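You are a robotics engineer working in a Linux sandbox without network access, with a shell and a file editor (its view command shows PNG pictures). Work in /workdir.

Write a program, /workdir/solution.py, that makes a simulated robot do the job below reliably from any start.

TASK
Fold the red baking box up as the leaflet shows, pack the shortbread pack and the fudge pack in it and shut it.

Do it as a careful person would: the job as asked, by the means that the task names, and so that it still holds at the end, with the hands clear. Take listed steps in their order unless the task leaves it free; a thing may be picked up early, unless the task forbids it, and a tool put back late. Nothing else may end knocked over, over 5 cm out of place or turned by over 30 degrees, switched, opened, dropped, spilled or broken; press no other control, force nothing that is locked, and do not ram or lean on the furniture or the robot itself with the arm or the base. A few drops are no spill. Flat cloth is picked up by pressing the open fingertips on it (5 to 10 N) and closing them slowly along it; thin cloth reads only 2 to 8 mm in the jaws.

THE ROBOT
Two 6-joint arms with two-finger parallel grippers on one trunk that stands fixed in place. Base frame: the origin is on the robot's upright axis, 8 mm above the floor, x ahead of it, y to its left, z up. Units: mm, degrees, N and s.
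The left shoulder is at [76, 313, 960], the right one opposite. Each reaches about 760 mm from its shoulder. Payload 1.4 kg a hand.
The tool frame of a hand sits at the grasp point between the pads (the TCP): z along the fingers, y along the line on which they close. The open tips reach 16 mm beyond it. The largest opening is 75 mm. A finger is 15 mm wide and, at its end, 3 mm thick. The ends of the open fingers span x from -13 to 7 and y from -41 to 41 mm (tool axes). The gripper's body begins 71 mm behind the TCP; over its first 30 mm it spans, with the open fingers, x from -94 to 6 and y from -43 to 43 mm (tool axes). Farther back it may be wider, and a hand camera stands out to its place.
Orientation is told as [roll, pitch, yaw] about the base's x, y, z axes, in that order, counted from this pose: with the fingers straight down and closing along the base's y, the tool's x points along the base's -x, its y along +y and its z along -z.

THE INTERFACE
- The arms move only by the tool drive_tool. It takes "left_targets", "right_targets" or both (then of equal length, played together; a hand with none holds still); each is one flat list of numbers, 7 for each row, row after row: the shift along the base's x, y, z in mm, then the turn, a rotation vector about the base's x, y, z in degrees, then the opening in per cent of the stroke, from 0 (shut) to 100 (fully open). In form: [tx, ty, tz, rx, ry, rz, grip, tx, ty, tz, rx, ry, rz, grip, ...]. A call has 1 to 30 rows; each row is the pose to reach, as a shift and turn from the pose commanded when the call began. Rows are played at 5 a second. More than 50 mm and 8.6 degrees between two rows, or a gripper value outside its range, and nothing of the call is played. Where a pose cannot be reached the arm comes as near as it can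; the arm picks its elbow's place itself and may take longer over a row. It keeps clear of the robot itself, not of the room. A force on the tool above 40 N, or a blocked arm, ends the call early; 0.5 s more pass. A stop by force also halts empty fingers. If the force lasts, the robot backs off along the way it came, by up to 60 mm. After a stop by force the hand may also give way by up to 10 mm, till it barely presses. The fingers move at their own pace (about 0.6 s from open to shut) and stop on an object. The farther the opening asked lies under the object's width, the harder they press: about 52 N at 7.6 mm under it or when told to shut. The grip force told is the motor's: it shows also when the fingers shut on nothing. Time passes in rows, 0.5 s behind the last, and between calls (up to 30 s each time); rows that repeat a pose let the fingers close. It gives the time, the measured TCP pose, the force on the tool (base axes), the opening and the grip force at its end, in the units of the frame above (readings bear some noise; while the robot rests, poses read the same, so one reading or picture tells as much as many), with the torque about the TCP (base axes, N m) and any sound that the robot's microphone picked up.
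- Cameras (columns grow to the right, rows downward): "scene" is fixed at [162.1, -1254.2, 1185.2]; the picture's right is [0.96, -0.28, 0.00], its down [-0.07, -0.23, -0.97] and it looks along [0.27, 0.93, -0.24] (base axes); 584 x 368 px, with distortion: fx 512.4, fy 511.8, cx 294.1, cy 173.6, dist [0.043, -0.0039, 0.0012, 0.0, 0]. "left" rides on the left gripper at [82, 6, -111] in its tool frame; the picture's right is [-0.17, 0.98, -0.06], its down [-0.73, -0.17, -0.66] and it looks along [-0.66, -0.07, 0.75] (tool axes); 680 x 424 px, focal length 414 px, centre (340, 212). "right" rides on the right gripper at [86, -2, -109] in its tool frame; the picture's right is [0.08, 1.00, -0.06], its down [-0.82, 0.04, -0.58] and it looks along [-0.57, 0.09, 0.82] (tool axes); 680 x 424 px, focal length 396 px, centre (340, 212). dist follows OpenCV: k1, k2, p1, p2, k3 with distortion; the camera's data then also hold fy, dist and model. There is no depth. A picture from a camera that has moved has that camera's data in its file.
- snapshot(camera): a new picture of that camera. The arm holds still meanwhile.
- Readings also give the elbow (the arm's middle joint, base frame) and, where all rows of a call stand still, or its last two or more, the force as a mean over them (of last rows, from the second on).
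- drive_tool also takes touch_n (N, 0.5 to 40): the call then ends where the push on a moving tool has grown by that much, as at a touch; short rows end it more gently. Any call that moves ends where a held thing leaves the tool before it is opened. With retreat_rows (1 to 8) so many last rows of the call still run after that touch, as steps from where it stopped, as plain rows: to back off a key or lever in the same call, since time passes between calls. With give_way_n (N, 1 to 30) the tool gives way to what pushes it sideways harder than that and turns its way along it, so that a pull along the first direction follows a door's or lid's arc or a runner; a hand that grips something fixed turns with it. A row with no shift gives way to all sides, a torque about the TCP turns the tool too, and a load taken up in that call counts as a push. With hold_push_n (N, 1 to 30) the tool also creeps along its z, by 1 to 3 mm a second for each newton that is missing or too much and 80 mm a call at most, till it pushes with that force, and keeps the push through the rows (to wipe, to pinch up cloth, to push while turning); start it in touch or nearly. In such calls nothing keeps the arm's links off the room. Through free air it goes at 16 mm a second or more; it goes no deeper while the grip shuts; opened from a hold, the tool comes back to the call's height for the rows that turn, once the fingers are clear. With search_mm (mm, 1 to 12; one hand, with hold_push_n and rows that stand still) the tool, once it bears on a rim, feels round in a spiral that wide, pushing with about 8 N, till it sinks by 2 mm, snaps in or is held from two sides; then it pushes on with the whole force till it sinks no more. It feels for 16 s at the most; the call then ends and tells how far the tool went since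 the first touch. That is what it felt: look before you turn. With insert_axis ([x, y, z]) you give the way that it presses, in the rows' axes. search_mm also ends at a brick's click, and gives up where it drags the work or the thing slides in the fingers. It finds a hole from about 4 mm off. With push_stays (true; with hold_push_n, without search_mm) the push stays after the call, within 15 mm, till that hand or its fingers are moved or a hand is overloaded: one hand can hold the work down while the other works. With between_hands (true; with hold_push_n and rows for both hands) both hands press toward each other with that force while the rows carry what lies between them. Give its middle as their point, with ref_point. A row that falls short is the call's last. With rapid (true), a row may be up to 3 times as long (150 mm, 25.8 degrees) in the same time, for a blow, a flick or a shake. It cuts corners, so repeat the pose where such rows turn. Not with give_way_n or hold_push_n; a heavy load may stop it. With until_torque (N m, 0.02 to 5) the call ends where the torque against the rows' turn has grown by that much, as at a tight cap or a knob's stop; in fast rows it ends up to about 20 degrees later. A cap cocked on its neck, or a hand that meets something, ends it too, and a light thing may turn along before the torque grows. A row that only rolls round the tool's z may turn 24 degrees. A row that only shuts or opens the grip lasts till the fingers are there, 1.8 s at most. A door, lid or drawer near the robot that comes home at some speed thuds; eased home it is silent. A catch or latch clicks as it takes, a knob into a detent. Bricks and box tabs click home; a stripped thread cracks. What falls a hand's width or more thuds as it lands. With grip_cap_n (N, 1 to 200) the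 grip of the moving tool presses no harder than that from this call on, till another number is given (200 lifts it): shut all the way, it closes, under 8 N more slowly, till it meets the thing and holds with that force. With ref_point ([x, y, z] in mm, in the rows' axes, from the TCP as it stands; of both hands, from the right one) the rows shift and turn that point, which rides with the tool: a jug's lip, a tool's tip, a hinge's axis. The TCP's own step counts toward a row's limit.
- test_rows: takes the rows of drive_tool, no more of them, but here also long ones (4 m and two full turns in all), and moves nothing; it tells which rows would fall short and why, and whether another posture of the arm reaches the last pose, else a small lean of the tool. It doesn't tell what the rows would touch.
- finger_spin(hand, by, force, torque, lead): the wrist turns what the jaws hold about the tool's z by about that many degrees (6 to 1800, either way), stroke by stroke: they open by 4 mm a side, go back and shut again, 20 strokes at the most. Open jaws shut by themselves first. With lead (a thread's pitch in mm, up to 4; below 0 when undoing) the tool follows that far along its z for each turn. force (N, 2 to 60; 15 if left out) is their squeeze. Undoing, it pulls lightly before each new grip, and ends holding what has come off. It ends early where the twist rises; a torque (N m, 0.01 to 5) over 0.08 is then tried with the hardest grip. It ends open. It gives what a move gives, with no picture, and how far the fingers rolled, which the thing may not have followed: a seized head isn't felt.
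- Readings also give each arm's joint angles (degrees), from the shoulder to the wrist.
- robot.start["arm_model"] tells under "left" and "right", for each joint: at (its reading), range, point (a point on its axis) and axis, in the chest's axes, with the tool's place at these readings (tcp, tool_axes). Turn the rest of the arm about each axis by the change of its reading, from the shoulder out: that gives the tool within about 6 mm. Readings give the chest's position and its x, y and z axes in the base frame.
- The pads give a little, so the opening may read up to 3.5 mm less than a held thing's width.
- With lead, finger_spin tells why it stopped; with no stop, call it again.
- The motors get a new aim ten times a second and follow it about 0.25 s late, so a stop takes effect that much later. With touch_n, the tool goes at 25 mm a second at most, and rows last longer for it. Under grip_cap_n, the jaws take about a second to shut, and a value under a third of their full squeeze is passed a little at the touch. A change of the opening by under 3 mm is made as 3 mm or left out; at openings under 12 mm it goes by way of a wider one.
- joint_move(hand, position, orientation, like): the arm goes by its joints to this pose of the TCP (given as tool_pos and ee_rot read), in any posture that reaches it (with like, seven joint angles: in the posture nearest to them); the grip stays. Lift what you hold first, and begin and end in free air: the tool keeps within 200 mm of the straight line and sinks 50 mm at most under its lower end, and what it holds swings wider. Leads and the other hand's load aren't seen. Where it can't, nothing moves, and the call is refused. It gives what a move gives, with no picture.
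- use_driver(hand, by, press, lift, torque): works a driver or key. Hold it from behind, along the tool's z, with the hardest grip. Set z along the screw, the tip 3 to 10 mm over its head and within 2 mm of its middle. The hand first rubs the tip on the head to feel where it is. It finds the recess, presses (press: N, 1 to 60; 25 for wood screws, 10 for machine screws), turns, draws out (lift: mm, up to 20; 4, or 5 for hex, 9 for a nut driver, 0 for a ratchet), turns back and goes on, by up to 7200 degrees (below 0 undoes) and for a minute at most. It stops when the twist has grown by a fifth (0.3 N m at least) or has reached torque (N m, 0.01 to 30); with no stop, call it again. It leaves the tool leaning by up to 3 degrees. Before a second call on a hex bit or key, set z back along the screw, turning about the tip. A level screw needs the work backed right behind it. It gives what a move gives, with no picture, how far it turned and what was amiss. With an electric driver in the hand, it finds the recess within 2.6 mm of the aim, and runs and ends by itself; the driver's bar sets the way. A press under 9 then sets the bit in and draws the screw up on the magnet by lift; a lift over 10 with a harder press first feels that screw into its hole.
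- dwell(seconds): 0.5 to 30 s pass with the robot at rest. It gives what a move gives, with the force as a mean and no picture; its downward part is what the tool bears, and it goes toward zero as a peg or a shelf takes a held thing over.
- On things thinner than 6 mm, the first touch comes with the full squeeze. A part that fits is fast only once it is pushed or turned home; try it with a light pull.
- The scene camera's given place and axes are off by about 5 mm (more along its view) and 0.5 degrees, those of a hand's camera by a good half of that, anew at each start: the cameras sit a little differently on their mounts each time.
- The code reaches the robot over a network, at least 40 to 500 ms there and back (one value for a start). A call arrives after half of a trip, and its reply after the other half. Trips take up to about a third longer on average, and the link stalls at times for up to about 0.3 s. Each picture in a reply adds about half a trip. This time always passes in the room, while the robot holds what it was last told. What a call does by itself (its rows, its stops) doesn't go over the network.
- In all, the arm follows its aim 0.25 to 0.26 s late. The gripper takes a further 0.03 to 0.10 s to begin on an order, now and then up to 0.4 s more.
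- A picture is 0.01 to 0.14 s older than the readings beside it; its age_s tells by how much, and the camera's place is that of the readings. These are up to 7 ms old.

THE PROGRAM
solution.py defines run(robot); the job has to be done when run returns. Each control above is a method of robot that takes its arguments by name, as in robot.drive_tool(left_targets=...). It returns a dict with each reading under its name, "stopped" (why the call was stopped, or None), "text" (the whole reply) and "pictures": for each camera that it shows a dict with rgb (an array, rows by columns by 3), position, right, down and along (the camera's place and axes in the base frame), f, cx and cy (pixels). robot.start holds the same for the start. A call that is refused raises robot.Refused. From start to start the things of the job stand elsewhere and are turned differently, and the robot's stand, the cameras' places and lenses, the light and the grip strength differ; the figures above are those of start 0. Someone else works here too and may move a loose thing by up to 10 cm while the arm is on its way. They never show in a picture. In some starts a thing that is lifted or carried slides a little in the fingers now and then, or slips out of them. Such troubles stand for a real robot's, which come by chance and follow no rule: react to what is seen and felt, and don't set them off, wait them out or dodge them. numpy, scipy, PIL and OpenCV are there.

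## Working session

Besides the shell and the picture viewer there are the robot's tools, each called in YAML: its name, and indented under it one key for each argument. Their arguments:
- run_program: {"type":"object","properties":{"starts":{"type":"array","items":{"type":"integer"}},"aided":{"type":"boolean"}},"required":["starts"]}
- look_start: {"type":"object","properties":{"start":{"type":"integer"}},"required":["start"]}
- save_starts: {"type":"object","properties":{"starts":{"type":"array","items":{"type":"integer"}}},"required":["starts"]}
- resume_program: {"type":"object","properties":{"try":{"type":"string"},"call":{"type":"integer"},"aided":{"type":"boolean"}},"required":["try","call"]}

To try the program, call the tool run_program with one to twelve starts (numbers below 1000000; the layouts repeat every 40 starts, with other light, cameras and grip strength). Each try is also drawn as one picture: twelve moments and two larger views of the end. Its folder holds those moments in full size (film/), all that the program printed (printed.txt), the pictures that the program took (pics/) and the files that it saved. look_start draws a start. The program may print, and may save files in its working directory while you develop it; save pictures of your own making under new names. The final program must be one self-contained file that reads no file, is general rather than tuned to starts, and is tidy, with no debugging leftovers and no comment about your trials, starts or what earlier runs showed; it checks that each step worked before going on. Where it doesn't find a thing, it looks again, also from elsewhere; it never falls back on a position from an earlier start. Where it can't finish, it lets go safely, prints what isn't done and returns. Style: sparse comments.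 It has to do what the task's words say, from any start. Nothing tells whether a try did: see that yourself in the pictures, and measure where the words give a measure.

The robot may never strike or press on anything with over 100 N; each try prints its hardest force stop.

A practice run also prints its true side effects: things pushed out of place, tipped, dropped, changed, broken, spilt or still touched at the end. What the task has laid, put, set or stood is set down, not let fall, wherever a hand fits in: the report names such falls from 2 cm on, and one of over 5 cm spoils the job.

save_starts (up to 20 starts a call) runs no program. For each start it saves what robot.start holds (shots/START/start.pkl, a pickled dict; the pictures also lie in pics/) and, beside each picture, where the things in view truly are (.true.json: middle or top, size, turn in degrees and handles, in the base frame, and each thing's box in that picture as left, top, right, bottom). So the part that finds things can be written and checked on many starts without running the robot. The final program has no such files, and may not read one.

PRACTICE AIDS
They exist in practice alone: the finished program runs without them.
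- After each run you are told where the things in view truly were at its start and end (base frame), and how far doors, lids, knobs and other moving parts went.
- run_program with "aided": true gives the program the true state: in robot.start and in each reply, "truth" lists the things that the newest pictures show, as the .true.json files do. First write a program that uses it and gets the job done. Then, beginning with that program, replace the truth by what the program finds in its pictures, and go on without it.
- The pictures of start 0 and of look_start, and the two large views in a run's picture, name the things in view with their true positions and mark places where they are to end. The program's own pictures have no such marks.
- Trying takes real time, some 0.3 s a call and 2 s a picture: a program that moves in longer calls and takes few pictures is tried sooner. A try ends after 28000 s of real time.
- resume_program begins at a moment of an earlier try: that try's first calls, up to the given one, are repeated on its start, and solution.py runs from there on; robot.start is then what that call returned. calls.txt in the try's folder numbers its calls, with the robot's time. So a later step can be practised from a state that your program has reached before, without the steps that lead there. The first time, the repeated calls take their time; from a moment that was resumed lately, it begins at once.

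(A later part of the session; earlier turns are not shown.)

```bash
cd /workdir; ls; wc -l src/*.py; cat src/j_fold.py
```

```text
dev
pics
runs
shots
solution.py
src
start0
  100 src/a_math.py
  135 src/b_box.py
  139 src/c_camera.py
  164 src/d_track.py
  201 src/e_arms.py
   30 src/f_room.py
  101 src/g_things.py
  157 src/h_work.py
  297 src/i_packs.py
  372 src/j_fold.py
 1696 total


# ---------------------------------------------------------------- folding

PINCH_TILTS = (-1.7, -1.1, -2.3, -1.7, -2.9, -.5, -2., -3.6)


def panel_length(name):
    _, point, out, outline = PANELS[name]
    return ((np.array(outline) - point) @ out).max() - 3 * (name == 'inner')


class Folder(Packer):
    def across(self, hand, name):
        """The plane across a crease that lies on the table, facing its panel's free edge."""
        _, point, out, _ = PANELS[name]
        middle, out = np.array([*point, 0.]), np.array([*out, 0.])
        blade = self.away if out[1] else Y if hand == self.front_hand else -Y
        return Plane(self.tracker, middle - blade * (50 if 'side' in name else 28 if 'wing' in name else 0), out, blade, 12)

    def pinch(self, hand, name, attempt, rolls=(33, 30, 27, 24)):
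        """Pinches a lying panel's edge against a finger pressed behind its crease and rolls it up; True if it came along."""
        at, arm, length = self.across(hand, name), self.arms[hand], panel_length(name)
        tilt, floor, wide = PINCH_TILTS[attempt % len(PINCH_TILTS)], HALF_CARD + 1.1, 74
        foot = start = length + 4 - wide
        if np.linalg.norm(at.fingertip(arm, -1) - [foot, floor + 10, 0]) > 20:
            self.approach(hand, at(foot, 80, tilt, wide, -1))
        self.move(hand, at(foot, floor + 10, tilt, wide, -1))
        if not self.look(hand):
            self.withdraw(hand)
            return False
        self.move(hand, at(foot, floor + 5, tilt, wide, -1))
        self.settle(hand, 2, 2, 0)
        self.move(hand, *(at(foot, floor, tilt, wide, -1, push, press) for push, press in ((0, 0), (0, 4), (-4, 23))), step=6)
        self.feel(hand, -at.leading, floor)
        arm.extra = np.zeros(6)
        foot, _, aside = at.fingertip(arm, -1)
        self.move(hand, at(foot, floor, tilt, wide, -1, -4, 23, aside))
        span = at.fingertip(arm) - at.fingertip(arm, -1)
        trim = np.clip(tilt - atan2(span[1], span[0]), -1.5, 1.5)

        def rolled(roll):
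            chord = -foot * cos(roll) + np.sqrt(length ** 2 - (foot * sin(roll)) ** 2)
            return at(foot, floor, roll + trim, chord, -1, -4.5, 23, aside, tighter=25)
        top = next((roll for roll in rolls if self.room(hand, rolled(roll)) > 0), rolls[-1])
        self.move(hand, *[rolled(tilt)] * 3, rolled(tilt + 4), rolled(top), step=7, grip_cap_n=13)
        came = arm.squeeze > 4
        foot = at.fingertip(arm, -1)[0]
        self.move(hand, at(foot, floor, top, wide, -1, 0, 10, aside), at(foot, floor + 12, top, wide, -1, aside=aside),
                  at(start, floor + 12, 0, wide, -1), grip_cap_n=200)
        self.tracker.expect(name, 19 if came else self.angle(name), 5)
        return came

    def bend(self, hand, name, top, moment, press):
        """Pushes a lifted panel over to the angle top and presses it there, since the card springs back by nearly half.

        The trailing finger hooks over the free edge, so that the leading one cannot slide down the panel."""
        at, length = self.across(hand, name), panel_length(name)
        lever, begin = length - 10, np.clip(self.angle(name) - 4, 18, 80)

        def on(angle, force):
            width = np.interp(angle, (55, 90, 120), (60, 24, 13))
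            if angle < 90:
                return at(length * cos(angle) + HALF_CARD, length * sin(angle) - 9, 0, width, 1, -force, -.2 * force * cos(angle))
            return at(lever * cos(angle) + HALF_CARD * sin(angle), lever * sin(angle) - 3 * cos(angle), 0, width, 1, -force * sin(angle), -force * cos(angle))
        if at.fingertip(self.arms[hand])[1] > 40:
            self.approach(hand, at(length * cos(begin) + 10, 80, 0, STROKE))
            self.move(hand, at(length * cos(begin) + 10, length * sin(begin) - 9, 0, 70))
        elif begin < 55:
            self.move(hand, at(length + 5, length * sin(begin) - 9, 0, 72), step=6)
        if begin < 55:
            self.move(hand, on(begin, 0), on(begin + 12, 2), on(55, moment / length), on(65, moment / length), step=6)
            self.settle(hand, 3, 1)
        for angles in ((80, 90, 102), (112, 122), (135,)):
            if angles[0] <= top:
                self.move(hand, *(on(min(angle, top), moment / lever * np.clip((angle - begin) / 60, 0, 1)) for angle in angles), step=5)
                self.settle(hand, 3, 3)
        if top > 135:
            self.move(hand, on(min(top, 155), moment / lever), on(top, moment / lever), step=4)
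        if press:
            self.move(hand, on(top, 0).but(force=at(0, 0, push=-14 * sin(top), press=press).force))
        self.arms[hand].extra = np.zeros(6)
        self.move(hand, *(on(angle, 2.5) for angle in (160, 135) if angle < top), at(0, length - 8, 0, 30), at(24, length - 8, 0, 60), at(24, 80, 0, 60))

    def fold_up(self, hand, name, enough, bends, lookout, hold):
        """Raises a lying panel till it rests at enough degrees; bends holds top, moment, press and the rest angle that they give."""
        done = []

        def attempt(k):
            hold()
            if self.angle(name) < 15 and not self.pinch(hand, name, k):
                return False
            *recipe, rest = bends[min(len(done), len(bends) - 1)]
            self.bend(hand, name, *recipe)
            ears = [ear for ear in CREASES if PANELS[ear][0] == name]
            for crease in (name, *ears):
                self.tracker.expect(crease, rest if crease == name else -24, 10)
            self.inspect(hand, lookout, name)
            if self.angle(name) > rest - 25:
                done.append(k)
            return self.angle(name) > enough - 1.5 * (len(done) - 1)
        self.insist(attempt, 16, f'the {name} does not stand up')

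    def hold_base(self, hand, press=24.):
        y, facing, roll = (72, -Y, 28) if hand == self.lid_hand else (-20, Y, 20)
        if self.angle('left back ear') > 45:
            y = min(y, 42)
        for _ in range(3):
            self.hold(hand, self.plane(-15, y, facing), roll=roll, press=press)
            if self.in_place(22, 7):
                return
            self.rest(*HANDS)
            self.arrange()
        raise Unfinished('the box does not stay in its place')

    def fold_sides(self):
        for name in ('right side', 'left side'):
            self.fold_up(self.front_hand, name, 83, ((153, 195, 25, 86), (156, 195, 28, 88)), -115, lambda: self.hold_base(self.lid_hand))

    def turn_ear(self, hand, name):
        """Sweeps an ear in with the shut fingers, then squeezes it against its wall."""
        _, (x, y), _, _ = PANELS[name]
        plane = Plane(self.tracker, (0, 0), -np.sign(x) * X, -np.sign(y) * Y, 38)

        def at(x, y, z, width, roll=0, finger=1, push=0., nudge=0.):
            return plane(-x, z, roll, width, finger, push, aside=-y, nudge=nudge)
        self.approach(hand, at(50, 126, 80, STROKE))
        self.move(hand, at(114, 62, 66, 0, 2), at(110, 62, 14, 0, 6))
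        self.move(hand, at(106, 95, 12, 0, 8), at(92, 120, 12, 0, 15, 1, 1), at(74, 120, 12, 0, 15, 1, 1.5), at(61, 112, 12, 0, 15, 1, 1, .6),
                  at(56, 100, 12, 0, 15, 1, .3, 1), step=5)
        self.move(hand, at(58, 101, 18, 20), at(58, 101, 18, 62), at(56, 82, 18, 62, 0, 1, 0, 1), at(63, 66, 18, 52, 0, 1, -.5, 1), step=5)
        self.move(hand, *(at(88.5, 58, 18, width, 0, -1) for width in (26, 9, 9)), step=4)
        self.move(hand, at(88.5, 56, 18, STROKE, 0, -1), step=6)
        self.move(hand, at(100, 56, 18, STROKE, 0, -1), at(100, 50, 80, STROKE, 0, -1))
        self.tracker.expect(name, 92, 6)

    def fold_ears(self):
        for end, hand, lookout in (('back', self.lid_hand, 115), ('front', self.front_hand, -115)):
            ears = [f'right {end} ear', f'left {end} ear']

            def attempt(k):
                self.hold_base(OTHER[hand], 18 if end == 'back' else 24)
                for ear in ears:
                    if self.angle(ear) < 80:
                        self.turn_ear(hand, ear)
                self.inspect(hand, lookout, *ears)
                return min(map(self.angle, ears)) >= 80 - 3 * k
            self.insist(attempt, 5, f'the {end} ears do not stay in')

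    def raise_front(self, hand, at):
        """Gets under the inner wall's lifted edge and swings it up together with the front wall."""
        def under(angle, radius):
            return at(-radius * cos(angle) - 3 * sin(angle), radius * sin(angle), 42 - angle / 5, 0, 1, 2 * sin(angle) + .5 * cos(angle), -2.6 * cos(angle))
        if at.fingertip(self.arms[hand])[1] > 40:
            self.approach(hand, at(-115, 110, 42, STROKE))
        self.move(hand, at(-115, 30, 42))
        self.move(hand, at(-115, 4, 42), at(-113, .5, 42, press=2), at(-91, .5, 42, push=1.5, press=1), step=5)
        self.move(hand, *(under(angle, np.interp(angle, (10, 60), (89, 78))) for angle in (10, 20, 30, 45, 60, 75)), under(99, 82), step=8)
        for name, angle in (('front', 87), ('rim', 12), ('inner', 17)):
            self.tracker.expect(name, angle, 8)

    def roll_in(self, hand, at, again):
        """Rolls the rim and the inner wall over the ears, while the trailing finger backs the front wall."""
        def over(angle, radius=34., roll=22):
            ahead = radius * sin(angle) - 3 * cos(angle)
            return at(ahead + 2.6, 48 + radius * cos(angle), roll, ahead + .7 * roll, 1, 5 * cos(angle + 15), 5 * sin(angle + 15))
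        if again:
            self.approach(hand, at(-42, 75, 35, 60, -1))
            self.move(hand, at(-42, 30, 35, 55, -1), at(-25, 30, 35, 55, -1, 1), at(-2, 30, 35, 52, -1, 5.5), step=6)
        else:
            self.move(hand, over(30, 31), over(45, 31), over(60, 31), over(75, 32), step=4)
        self.move(hand, over(90), over(105), over(120), over(135, roll=10), step=4)
        self.move(hand, at(25.6, 20, 0, 29, 1, -1, 5), step=4)
        self.move(hand, *[at(19.6, 18, 0, 19, press=4)] * 2, grip_cap_n=15)
        self.move(hand, at(25.6, 9, 0, 28, press=3), step=4)
        for cap in (20, 30, 40, 200):
            if self.arms[hand].width > 12:
                self.move(hand, *[at(4, 8)] * 3, step=30, grip_cap_n=cap)
        # The tabs find their slots only under a light squeeze, with the inner finger drawing them down.
        for cap in (25, 15, 9):
            self.move(hand, *[at(4, 7, -6, press=8)] * 3, grip_cap_n=cap)
        self.move(hand, at(21.6, 16, 0, 36), at(21.6, 66, 0, 36), grip_cap_n=200)
        for name, angle in (('front', 90), ('rim', 80), ('inner', 100), ('left side', 89), ('right side', 89)):
            self.tracker.expect(name, angle, 6)

    def seat(self, hand):
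        """Presses on the rim till both tabs have clicked home."""
        at = Plane(self.tracker, -87 * Y, X, Y)
        self.approach(hand, at(0, 85, 0, STROKE, 0))
        for x in (0, 48, -48):
            self.move(hand, at(x, 64))
            self.move(hand, *(at(x, 50, press=press) for press in (0, 3, 22)), step=4)
            self.move(hand, at(x, 50), at(x, 64), step=6)
            if self.clicks != 1:
                break
        return self.clicks >= 2

    def fold_front(self):
        hand, at = self.front_hand, self.plane(0, -91.6, Y)

        def roll(k):
            self.hold_base(self.lid_hand)
            if self.angle('front') < 30 and not self.pinch(hand, 'inner', k, (30, 27, 24)):
                return False
            self.raise_front(hand, at)
            if self.look(hand, 'front') and self.angle('front') < 45:
                self.tracker.expect('rim', 2, 5)
                self.inspect(hand, -170, 'front', 'inner')
                return False
            self.roll_in(hand, at, False)
            return True

        def lock(k):
            self.hold_base(self.lid_hand)
            if k:
                self.roll_in(hand, at, True)
            return self.seat(hand)
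        self.clicks = 0
        self.insist(roll, 14, 'the front wall cannot be raised')
        self.insist(lock, 6, 'the front wall does not lock')
        for name in ('front', 'rim', 'inner'):
            self.tracker.expect(name, 89.5, 1)

    def fold_back(self):
        """Stands the back wall up with the lid, then lays it down again to get at the wings."""
        hand, at = self.lid_hand, self.plane(0, 91.6, -Y, 8)

        def under(angle, radius=232.):
            return at(-radius * cos(angle) - 3 * sin(angle), radius * sin(angle), 42, 0, 1, .8 * sin(angle), -.9 * cos(angle))

        def upon(angle, force, radius=200.):
            return at(-radius * cos(angle), radius * sin(angle) + HALF_CARD, .3 * angle, 0, 1, -force * sin(angle), force * cos(angle))

        def attempt(k):
            self.hold_base(self.front_hand)
            if not self.pinch(hand, 'flap', k):
                return False
            self.move(hand, at(-276, 30, 42))
            self.move(hand, at(-276, 4, 42), at(-274, .5, 42, press=2), at(-243, .5, 42, push=2, press=1), step=5)
            self.move(hand, under(5, 238), *map(under, (15, 30)))
            self.move(hand, *map(under, (45, 60, 75, 90, 103)), step=16)
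            self.move(hand, *map(under, (85, 70, 55, 42)), under(42, 290), upon(55, 0, 285), step=20)
            self.tracker.expect('back', 32, 10)
            raised = not self.look(hand, 'back') or self.angle('back') > 12
            self.move(hand, upon(55, 0), *(upon(angle, .8) for angle in (45, 30, 15, 0)), upon(0, 10), step=16)
            self.tracker.expect('back', 0, .5)
            self.tracker.expect('lid', 0, .5)
            return raised
        self.insist(attempt, 14, 'the back wall cannot be raised')

    def fold_wings(self):
        def hold():
            self.hold(self.front_hand, self.plane(0, 80, Y, 10), 2.5, 0, 70)
        self.withdraw(self.lid_hand)
        for name in ('right wing', 'left wing'):
            self.fold_up(self.lid_hand, name, 86, ((174, 190, 10, 93), (177, 190, 16, 95)), 320, hold)
        self.fold_up(self.lid_hand, 'flap', 45, ((112, 185, 0, 62),), 330, hold)

    def lift_lid(self, hand, at):
        """Lifts the lid off the table by its flap; it stays a little raised."""
        flap = self.angle('flap')

        def grip(back, width, depth=24., lift=0.):
            ahead, up, _ = at.place(self.tracker.box.folded({'back': back, 'lid': 0, 'flap': flap}).at(0, 312.5 + depth, 0, 'flap'))
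            return at(ahead, up, 95 - back - flap, width, 0, press=-lift)
        back = self.angle('back')
        self.approach(hand, grip(back, STROKE, 100))
        self.move(hand, grip(back, 40, 60), grip(back, 36))
        self.move(hand, *[grip(back, 0)] * 8, grip_cap_n=8)
        self.move(hand, *(grip(angle, 0, lift=.5) for angle in (20, 35, 48) if angle > back), grip(22, 0))
        self.move(hand, grip(22, 50), grip(22, 50, 75), grip_cap_n=200)
        self.move(hand, at(-280, 140, 42, STROKE), step=20)
        self.tracker.expect('back', 15, 10)
        self.tracker.expect('lid', 2, 2)

    def on_lid(self, at, angle, radius, roll, moment=0., width=0., finger=1, above=0.):
        return at(radius * sin(angle) - 3 * cos(angle), 48 + radius * cos(angle) + HALF_CARD * sin(angle) + above, roll, width, finger,
                  moment / radius * cos(angle), moment / radius * sin(angle))

    def swing_lid(self, hand, at):
        def under(angle, radius=195.):
            return at(-radius * cos(angle) - 3 * sin(angle), radius * sin(angle), 50 - angle / 10, 0, 1, angle / 100 * sin(angle), -angle / 100 * cos(angle))
        self.move(hand, at(-268, 8, 50), step=18)
        self.move(hand, under(2, 212), under(10, 205), under(20), under(30))
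        self.move(hand, *map(under, (45, 60, 75, 90)), step=16)
        self.move(hand, *(self.on_lid(at, angle, 148, 41 - angle / 5, 180) for angle in (15, 30, 45)), step=10)
        self.move(hand, self.on_lid(at, 60, 148, 29, 180), step=6)
        self.tracker.expect('back', 90, 2)
        self.tracker.expect('lid', 60, 4)

    def tuck(self):
        """One hand backs the box; the other stands astride the lid's front crease, curls the flap in and presses the lid home."""
        front, back, at = self.front_hand, self.lid_hand, self.plane(0, 91.6, -Y)

        def astride(lid, flap, depth, pull, press):
            box = self.tracker.box.folded({'back': 88, 'lid': lid, 'flap': flap})
            rear = at.place(box.at(0, 267.5, -HALF_CARD, 'lid'))
            span = at.place(box.at(0, 312.5 + depth, -HALF_CARD, 'flap')) - rear
            return at(*rear[:2], atan2(span[1], span[0]), np.linalg.norm(span), -1, -pull, press)
        self.move(back, self.on_lid(at, 69, 105, 40, 180), step=8)
        self.tracker.expect('lid', 71, 4)
        self.move(front, at(232, 130, -20, 74), self.on_lid(at, 70, 141, -20, 0, 74, -1, 40))
        self.look(front)
        self.move(front, self.on_lid(at, 70, 141, -20, 90, 74, -1), step=6)
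        self.move(back, self.on_lid(at, 55, 100, 40), at(-33, 70, 20), at(-20, 20, 5), at(-12, 8, 5))
        self.move(back, at(-12, -HALF_CARD, 5), at(-12, -HALF_CARD, 5, push=2, press=16), step=4)
        self.move(front, *(astride(72, flap, 28, pull, 1.4) for flap, pull in ((40, 0), (60, 0), (80, 1.5), (95, 2.5), (108, 3))), step=4)
        self.settle(front, 2.5)
        self.move(front, astride(82, 108, 28, 3, 2), step=4)
        self.arms[front].extra = np.zeros(6)
        self.move(front, astride(84, 95, 18, 1, 3), astride(86, 80, 6, 0, 4), step=4)
        self.move(front, *(self.on_lid(at, 90, 128, 8, moment, 45, -1) for moment in (500, 1500, 1500)), step=4)
        self.move(front, self.on_lid(at, 90, 128, 8, 0, 45, -1), self.on_lid(at, 90, 150, -10, 0, STROKE, -1, 90))
        self.move(back, at(-12, -HALF_CARD, 5), at(-24, 10, 15), at(-80, 110, 20))
        for name, angle in (('back', 88), ('lid', 90), ('flap', 89)):
            self.tracker.expect(name, angle, 3)

    def shut(self):
        hand, at, rim = self.lid_hand, self.plane(0, 91.6, -Y, 8), self.plane(0, -88, Y)

        def lift(_):
            self.lift_lid(hand, at)
            return self.look(hand, 'back') and self.angle('back') > 5

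        def tuck(k):
            if k:
                self.go(hand, self.on_lid(at, 30, 120, 40))
                self.move(hand, self.on_lid(at, 50, 110, 40, 100))
                self.go(self.front_hand, at(232, 130, -20, 74))
            self.tuck()
            self.inspect(self.front_hand, -125, 'lid')
            return self.angle('back') + self.angle('lid') > 173
        self.rest(hand)
        self.tracker.unsettle(3, 1.5)
        self.hold(self.front_hand, rim, 51, 30, 0, 10)
        self.insist(lift, 4, 'the lid cannot be lifted')
        self.swing_lid(hand, at)
        self.move(self.front_hand, rim(0, 51, 30), rim(-50, 71, 30))
        self.insist(tuck, 3, 'the lid does not stay shut')

    def pack(self):
        self.rest(*HANDS)
        self.tracker.unsettle(3, 1.5)
        self.tracker.expect('back', 2, 3)
        for kind, y in zip(sorted(PACKS, key=lambda kind: self.locate(kind).place[1] * self.away[0]), (-29, 39)):
            self.pack_in(kind, y)

    def let_go(self):
        """Sets down a pack that is still held and takes both hands clear."""
        for hand, arm in self.arms.items():
            if self.holds_pack(hand) and arm.grip < 25:
                self.set_down(hand, arm.now().but(shift=(self.level + 6 - arm.now().point[2]) * Z))
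            elif arm.squeeze > 3 and arm.width > 2:
                self.move(hand, arm.now().but(width=min(STROKE, arm.width + 25)), grip_cap_n=200)
        self.rest(*HANDS)


def run(robot):
    job = Folder(robot)
    steps = [('find the things', job.survey), ('make room', job.arrange), ('raise the side walls', job.fold_sides),
             ('turn the ears in', job.fold_ears), ('lock the front wall', job.fold_front), ('raise the back wall', job.fold_back),
             ('fold the wings and the flap', job.fold_wings), ('pack the box', job.pack), ('shut the lid', job.shut)]
    try:
        while steps:
            steps[0][1]()
            steps.pop(0)
    except (Unfinished, robot.Refused) as reason:
        print(f'Stopped: {reason}. Not done: {", ".join(name for name, _ in steps)}.')
    try:
        job.let_go()
    except (Unfinished, robot.Refused) as reason:
        print(f'The hands could not be taken clear: {reason}.')
```

```bash
cd /workdir; cat src/h_work.py; cat dev/hx.py; cat dev/mk.sh dev/o.sh dev/tr.sh
```

```text
# ---------------------------------------------------------------- moving and looking about the box

def tool(blade, lean=0.):
    """Hand axes with the fingers' broad side toward a level direction, and the wrist leaning away from it."""
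    across = np.cross(Z, blade)
    return rot(-lean * across) @ np.column_stack([-blade, across, -Z])


class Plane:
    """An upright plane in the box's frame in which the jaws open. Called, it gives an aim for the leading (+1) or trailing finger."""

    def __init__(self, tracker, origin, ahead, blade, lean=0.):
        self.tracker, self.origin, self.axes = tracker, np.array([*origin[:2], 0.]), np.column_stack([ahead, Z, blade])
        self.R, self.hinge = tool(blade, lean), np.cross(ahead, Z)
        self.leading = np.sign(self.R[:, 1] @ ahead)

    def __call__(self, ahead, up, roll=0., width=0., finger=1, push=0., press=0., aside=0., nudge=0., tighter=0.):
        box = self.tracker.box
        return Aim(box.at(*(self.origin + self.axes @ [ahead, up, aside])), box.R @ rot(roll * self.hinge) @ self.R, width,
                   finger * self.leading, box.R @ self.axes @ [push, -press, nudge], tighter)

    def place(self, point):
        box = self.tracker.box
        return ((point - box.origin) @ box.R - self.origin) @ self.axes

    def fingertip(self, arm, finger=1):
        return self.place(arm.now(finger * self.leading).point)


# Places of the left hand's fingertips from which to look round, and the way that it faces.
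LOOKOUTS = ((380, 190, -90), (340, 400, -75), (260, 460, -30), (350, 220, 60), (400, 340, 60), (420, 180, 40), (260, 170, 60))


class Worker(Rig):
    def __init__(self, robot):
        super().__init__(robot)
        self.away, self.front_hand, self.lid_hand, self.last_view = X, 'right', 'left', None

    @property
    def level(self):
        return self.tracker.x[PLACE[2]] - HALF_CARD

    def angle(self, crease):
        return self.tracker.x[ANGLE[crease]]

    def plane(self, x, y, ahead, lean=0.):
        return Plane(self.tracker, x * self.away + y * Y, ahead, self.away, lean)

    def room(self, hand, aim):
        """Above 0 where the hand reaches this aim with ease and keeps off the trunk."""
        margin = self.tracker.joints_for(hand, aim.tip, aim.R)[1] - 5
        return min(margin, gap_to_trunk(hand_balls(hand, aim)) - 22) if margin > 0 else margin

    def withdraw(self, hand, height=80.):
        """Lets up, and lifts the hand straight off."""
        arm = self.arms[hand]
        arm.extra = np.zeros(6)
        slack = (arm.aim or arm.now()).but(force=np.zeros(3))
        rise = self.level + height - slack.point[2]
        if rise > 12:
            self.move(hand, slack, slack.but(shift=10 * Z), slack.but(shift=rise * Z), step=25)
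        if arm.halted:
            self.realign(hand)

    def go(self, hand, aim):
        self.withdraw(hand)
        self.travel({hand: aim})

    def rest(self, *hands):
        for hand in sorted(hands, key=lambda hand: -self.arms[hand].p[2]):
            aim = Aim([350, 420 * SIDE[hand], self.level + 200], DOWN, STROKE)
            if np.linalg.norm(aim.tip - self.arms[hand].now().tip) > 20:
                self.withdraw(hand, 100)
                self.travel({hand: aim})

    def look_round(self, first=0):
        """Gives the hands' views from one lookout after the other."""
        for x, y, facing in LOOKOUTS[first:] + LOOKOUTS[:first]:
            for hand in HANDS:
                self.withdraw(hand, 130)
            self.travel({hand: Aim([x, y * s, self.level + 235], tool(spin(2, facing * s) @ X, 5), 0) for hand, s in SIDE.items()})
            yield [self.view(hand) for hand in HANDS]

    def look(self, hand, *creases):
        """Takes a picture into the tracker and gauges these creases in it; False if it does not show the box."""
        tracker, view = self.tracker, self.view(hand)
        self.last_view = view
        tracker.unsettle(1.5, .7, 2)
        for crease in creases:
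            tracker.expect(crease, self.angle(crease), 12)
        before = tracker.x.copy(), tracker.P.copy()
        found = tracker.follow(view)
        if creases:
            angles = [tracker.gauge(view, crease, np.arange(-24 * ('ear' in crease), 112, 3)) for crease in creases]
            tracker.x, tracker.P = before
            for crease, angle in zip(creases, angles):
                tracker.expect(crease, angle, 3)
            found = tracker.follow(view)
        return found > 0

    def approach(self, hand, aim, *creases):
        """Goes to an aim that is bound to the box and looks from there; seeks the box anew if it is gone."""
        for _ in range(3):
            before = self.tracker.box
            self.go(hand, aim)
            if not self.look(hand, *creases):
                self.seek_box(hand, *creases)
            elif np.linalg.norm(self.tracker.box.origin - before.origin) < 25:
                return
            box = self.tracker.box
            aim = aim.but(point=box.at(*(aim.point - before.origin) @ before.R), R=box.R @ before.R.T @ aim.R)
        self.go(hand, aim)

    def seek_box(self, hand, *creases):
        self.withdraw(hand, 220)
        self.tracker.unsettle(15, 5, 8)
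        if not any(self.look(name, *creases) for name in (hand, OTHER[hand], 'scene')):
            raise Unfinished('the box is lost from sight')

    def inspect(self, hand, y, *creases):
        """Gauges creases from above the box's middle line, facing the other hand."""
        facing = Y if hand == self.front_hand else -Y
        self.approach(hand, Plane(self.tracker, y * Y, X, facing)(0, 115, 0, 4, 0), *creases)

    def hold(self, hand, at, up=HALF_CARD, roll=0., width=0., press=24.):
        """Presses the box down at the plane's origin, unless the hand does so already."""
        arm = self.arms[hand]
        for k in range(4):
            if arm.aim and arm.aim.force[2] < -press / 2 and abs(at.fingertip(arm, 0) - [0, up, 0]).max() < 16:
                return
            if not k:
                self.rest(*HANDS)
            self.tracker.unsettle(3, 1.5)
            self.approach(hand, at(0, max(90, up + 45), roll, STROKE, 0))
            self.move(hand, at(0, max(70, up + 25), roll, width, 0), at(0, up + 10, roll, width, 0))
            for forces in ((0, 3, 7), (press,)):
                self.move(hand, *(at(0, up, roll, width, 0, press=force) for force in forces), step=4)
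                if up < 5:
                    self.feel(hand, 0, up)
        raise Unfinished('the box cannot be held down')

    def insist(self, attempt, tries, failure):
        """Repeats an attempt, which is told its number, till it reports success."""
        blocked = False
        for k in range(tries):
            try:
                for hand in HANDS * blocked:
                    self.withdraw(hand)
                blocked = False
                if attempt(k):
                    return
            except Blocked:
                blocked = True
                self.tracker.unsettle(8, 3, 10)
        raise Unfinished(failure)


# ---- development harness
import pickle, builtins, os
np.set_printoptions(precision=1,suppress=True,linewidth=170)
def print(*a,**k):
    with open('out.txt','a') as f: builtins.print(*a,**k,file=f)
TRUE={'left side':'left side','right side':'right side','left front ear':'left front ear','right front ear':'right front ear','left back ear':'left back ear','right back ear':'right back ear','front wall':'front','wall top':'rim','inner wall':'inner','back wall':'back','lid':'lid','left lid wing':'left wing','right lid wing':'right wing','lid flap':'flap'}
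def short(n): return ''.join(w[0] for w in n.split()).upper() if ' ' in n else n
def fv(v,f='%.0f'): return '('+' '.join(f%x for x in v)+')'
class Spy:
    def __init__(s,r): s.r=r; s.start=r.start; s.Refused=r.Refused; s.T={}; s.calls=s.bangs=0; s.clock=0; s.note(r.start)
    def note(s,r):
        s.now={t['name'].replace('red baking box ','').replace('red baking ',''):t for t in r.get('truth') or []}; s.T.update(s.now); s.clock=r.get('clock',s.clock); s.last=r if 'clock' in r else getattr(s,'last',r)
        ex={k:v for k,v in r.items() if not k.startswith(('left_','right_','chest')) and k not in('text','clock','truth','pictures','taken','arm_model','stops so far') and 'joints allow' not in k and 'mean' not in k and v is not None}
        if ex and 'clock' in r and s.calls:
            import re
            print('!',s.calls,re.sub(r"hand out of reach, approached as far as the arm can|[{}'\"]|row \d+|the |; short.*",'',str(r.get('stopped') or ex))[:70]); trace('>>',r.get('stopped') or ex)
            s.bangs+=1
            if s.bangs>7: raise RuntimeError('too many stops')
        return r
    def __getattr__(s,k):
        def f(**a): s.calls+=1; return s.note(getattr(s.r,k)(**a))
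        return f
    def angles(s): return {TRUE[k]:t['now'] for k,t in s.now.items() if k in TRUE}
def trace(*a):
    with open('trace.txt','a') as f: builtins.print(*a,file=f)
def both(*a): print(*a); trace('>>',*a)
class DevJob(Folder):
    log=[]; shown={}; depth=0
    def view(s,name,pic=None):
        v=super().view(name,pic); p=dict(v.cam.pic); p['rgb']=cv2.imencode('.png',p['rgb'])[1]
        s.log.append(dict(name=name,pic=p,eye=v.cam.eye,q=v.q,load=v.load,x=s.tracker.x.copy(),P=s.tracker.P.copy(),truth=dict(s.robot.T),call=s.robot.calls,by=s.who(),arms={h:(a.q,a.load,a.width) for h,a in s.arms.items()})); return v
    def who(s):
        import traceback
        st=[f for f in traceback.extract_stack() if f.filename==DevJob.who.__code__.co_filename and f.lineno<trace.__code__.co_firstlineno and f.name not in('look','approach','go','attempt','insist','move','<listcomp>','<genexpr>')]
        return '%s:%d'%(st[-1].name,st[-1].lineno) if st else ''
    def off(s):
        t=s.robot.T.get('box'); b=s.tracker.box
        return np.r_[(b.R.T@(t['centre']-b.origin))[:3],(t['yaw']-b.yaw+90)%180-90] if t else np.zeros(4)
    def true(s,n): return {TRUE[k]:t['now'] for k,t in s.robot.T.items() if k in TRUE}.get(n,np.nan)
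    def look(s,h,*creases):
        ok=super().look(h,*creases); e=s.log[-1]; e['post']=s.tracker.x.copy(); e['creases']=creases; e['ok']=ok
        bad=[n for n in CREASES if abs(s.angle(n)-s.true(n))>(5 if n in creases else 15)]
        (both if not ok or set(bad)&set(creases) else trace)(s.robot.calls,'look#%d'%(len(s.log)-1),h[0],e['by'],'' if ok else 'LOST',fv(s.off()),*['%s=%.0f/%.0f'%(short(n),s.angle(n),s.true(n)) for n in dict.fromkeys([*creases,*bad])])
        if CHEAT:
            for n in set(bad)&set(creases): s.tracker.expect(n,s.true(n),3)
        return ok
    def spot(s,kind,*a,**k):
        ok=super().spot(kind,*a,**k); t=s.robot.T.get(kind+' pack'); d=np.r_[(s.packs[kind].place-t['centre'])[:2],(s.packs[kind].yaw-t['yaw']+90)%180-90] if ok and t else np.zeros(3)
        (both if not ok or abs(d).max()>25 else trace)(s.robot.calls,'spot#%d'%(len(s.log)-1),kind,s.who(),fv(d) if ok else 'NONE',fv(t['centre']) if t else ''); return ok
    def play(s,orders,**k):
        try: return super().play(orders,**k)
        finally:
            for h in orders: s.show(h,s.who())
    def show(s,h,tag=''):
        a=s.arms[h]; b=s.tracker.box; f=a.aim.finger if a.aim else 0; n=a.now(f); out=''
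        for k,v in s.robot.angles().items():
            if abs(v-s.shown.get(k,0))>.9: out+=' %s=%.0f'%(short(k),v); s.shown[k]=v
        import copy; c=copy.copy(a); c.halt(); d=forward(h,c.order)[0]-forward(h,a.order)[0]
        if np.linalg.norm(d)>12: out+=' o'+fv(d)
        d=s.off()
        if abs(d-s.shown.get('d',0)).max()>=1.5: out+=' dB'+fv(d); s.shown['d']=d
        trace(s.robot.calls,tag,h[0],fv(b.R.T@(n.point-b.origin)),'e'+fv(b.R.T@(n.point-a.aim.point)) if a.aim else '','r'+fv(b.R.T@rvec_(n.R@a.aim.R.T)) if a.aim else '','F'+fv(b.R.T@a.force(f)),'|%.0f w%.0f/%.0f'%(np.linalg.norm(s.robot.last[h+'_contact_force']),a.width,a.squeeze),out)
    def keep(s,step):
        d={k:v for k,v in s.__dict__.items() if k not in('robot','last_view')}; d['shown']=s.shown; d['step']=step; d['calls']=s.robot.calls; d['T']=s.robot.T
        pickle.dump(dump(d),open('state_%s_%d.pkl'%(step,s.robot.calls),'wb'))
    def restore(s):
        import base64,zlib
        D=[undump(pickle.loads(zlib.decompress(base64.b64decode(b))),{}) for b in BLOBS]
        s.__dict__.update(min(D,key=lambda d:sum(np.linalg.norm(d['arms'][h].p-s.arms[h].p) for h in HANDS))); s.robot.calls=s.calls; s.robot.T={**s.T,**s.robot.T}
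        for a in s.arms.values(): a.tracker=s.tracker
        if s.table: Table.looks_bare=lambda *a:True
def report(name,after):
    f=getattr(Folder,name)
    def g(s,*a,**k):
        c=s.robot.calls; r=f(s,*a,**k); both(c,name,after(s,r,*a)); return r
    setattr(DevJob,name,g)
def ang(s,*n): return ' '.join('%s=%.0f'%(short(k),s.true(k)) for k in n)
report('pinch',lambda s,r,h,n,k,*a:'%d%s'%(k,'+' if r else '-')+ang(s,n))
report('bend',lambda s,r,h,n,*a:ang(s,n)); report('turn_ear',lambda s,r,h,n:ang(s,n))
for n_ in('raise_front','roll_in','seat'): report(n_,lambda s,r,*a:ang(s,'front','rim','inner')+' c%d'%s.clicks)
for n_ in('fold_back','lift_lid','swing_lid','tuck'): report(n_,lambda s,r,*a:ang(s,'back','lid','flap'))
report('slide',lambda s,r,path,spots:'%s%s'%(fv([*(path[-1].origin-path[0].origin)[:2],wrap(path[-1].yaw-path[0].yaw)]),fv(s.off()[[0,1,3]])))
report('pick',lambda s,r,k:'%s %s'%(k,r)); report('draw_near',lambda s,r,k:'')
report('survey',lambda s,r:'edge %.0f %.0f box %s off%s'%(s.table.crossing,s.table.yaw,fv([*s.tracker.box.origin,s.tracker.box.yaw]),fv(s.off())))
def inbox(s,k):
    t,b=s.robot.T.get(k+' pack'),s.robot.T.get('box')
    return fv([*(np.array(t['centre'])-b['centre'])@s.tracker.box.R,(t['yaw']-b['yaw'])%180]) if t else ''
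report('pack_in',lambda s,r,k,x:inbox(s,k))
STEPS=['survey','arrange','fold_sides','fold_ears','fold_front','fold_back','fold_wings','pack','shut','let_go']
def run(robot):
    g=DevJob(Spy(robot)); g.step='survey'
    if BLOBS and robot.start.get('clock',0)>0: g.restore()
    try:
        for step in STEPS[STEPS.index(g.step):]:
            g.keep(step)
            if step==STOP: break
            getattr(g,step)()
        both('END t=%.0f calls=%d pics=%d'%(g.robot.clock,g.robot.calls,len(g.log)))
    except (Unfinished,robot.Refused) as e: both('FAILED',g.robot.calls,step,e)
    except Exception:
        import traceback; both(traceback.format_exc()[-60 if g.robot.bangs>7 else -400:])
    finally: pickle.dump(g.log,open('log.pkl','wb'))
rvec_=rotvec
def dump(o):
    if isinstance(o,np.ndarray): return ('@nd',o.tolist())
    if isinstance(o,np.generic): return o.item()
    if isinstance(o,dict): return {k:dump(v) for k,v in o.items()}
    if isinstance(o,(list,tuple)): return type(o)(dump(v) for v in o)
    if hasattr(o,'__dict__'): return ('@obj',type(o).__name__,dump({k:v for k,v in o.__dict__.items() if not(k=='tracker' and type(o).__name__=='Arm') and k!='looks'}))
    return o
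def undump(o,m):
    if isinstance(o,tuple) and o and isinstance(o[0],str):
        if o[0]=='@nd': return np.array(o[1])
        if o[0]=='@obj': x=object.__new__(globals()[o[1]]); x.__dict__.update(undump(o[2],m)); return x
    if isinstance(o,dict): return {k:undump(v,m) for k,v in o.items()}
    if isinstance(o,(list,tuple)): return type(o)(undump(v,m) for v in o)
    return o
def frame(z,y):
    z=unit(z); y=unit(y-z*(y@z)); return np.column_stack([np.cross(y,z),y,z])
#!/bin/bash
# usage: mk.sh STOP CHEAT [state files]
cd /workdir; cat src/*.py dev/hx.py > solution.py
python3 - "$@" >> solution.py <<'P'
import sys,zlib,base64
print("STOP=%r\nCHEAT=%s\nBLOBS=%r"%(sys.argv[1],sys.argv[2],[base64.b64encode(zlib.compress(open(f,'rb').read())).decode() for f in sys.argv[3:]]))
P
#!/bin/bash
# o.sh N: out.txt of the last N runs
date +%d_%T
for d in $(ls -d /workdir/runs/* | tail -${1:-1}); do echo "== $(basename $d)"; cut -c1-${2:-150} $d/out.txt | tr '\n' '|' | sed 's/|  */|/g'; echo; done
#!/bin/bash
# tr.sh RUN from to [exclude regex]
awk -v a=$2 -v b=$3 '$1!=">>" && $1>=a && $1<=b' /workdir/runs/$1/trace.txt | grep -Ev "${4:-zzzz}" | sed 's/-0\b/0/g; s/ r(0 0 0)//; s/ F(0 0 0)//; s/  */ /g; s/:[0-9]*\([0-9][0-9]\) /:\1 /' | cut -c1-170
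```

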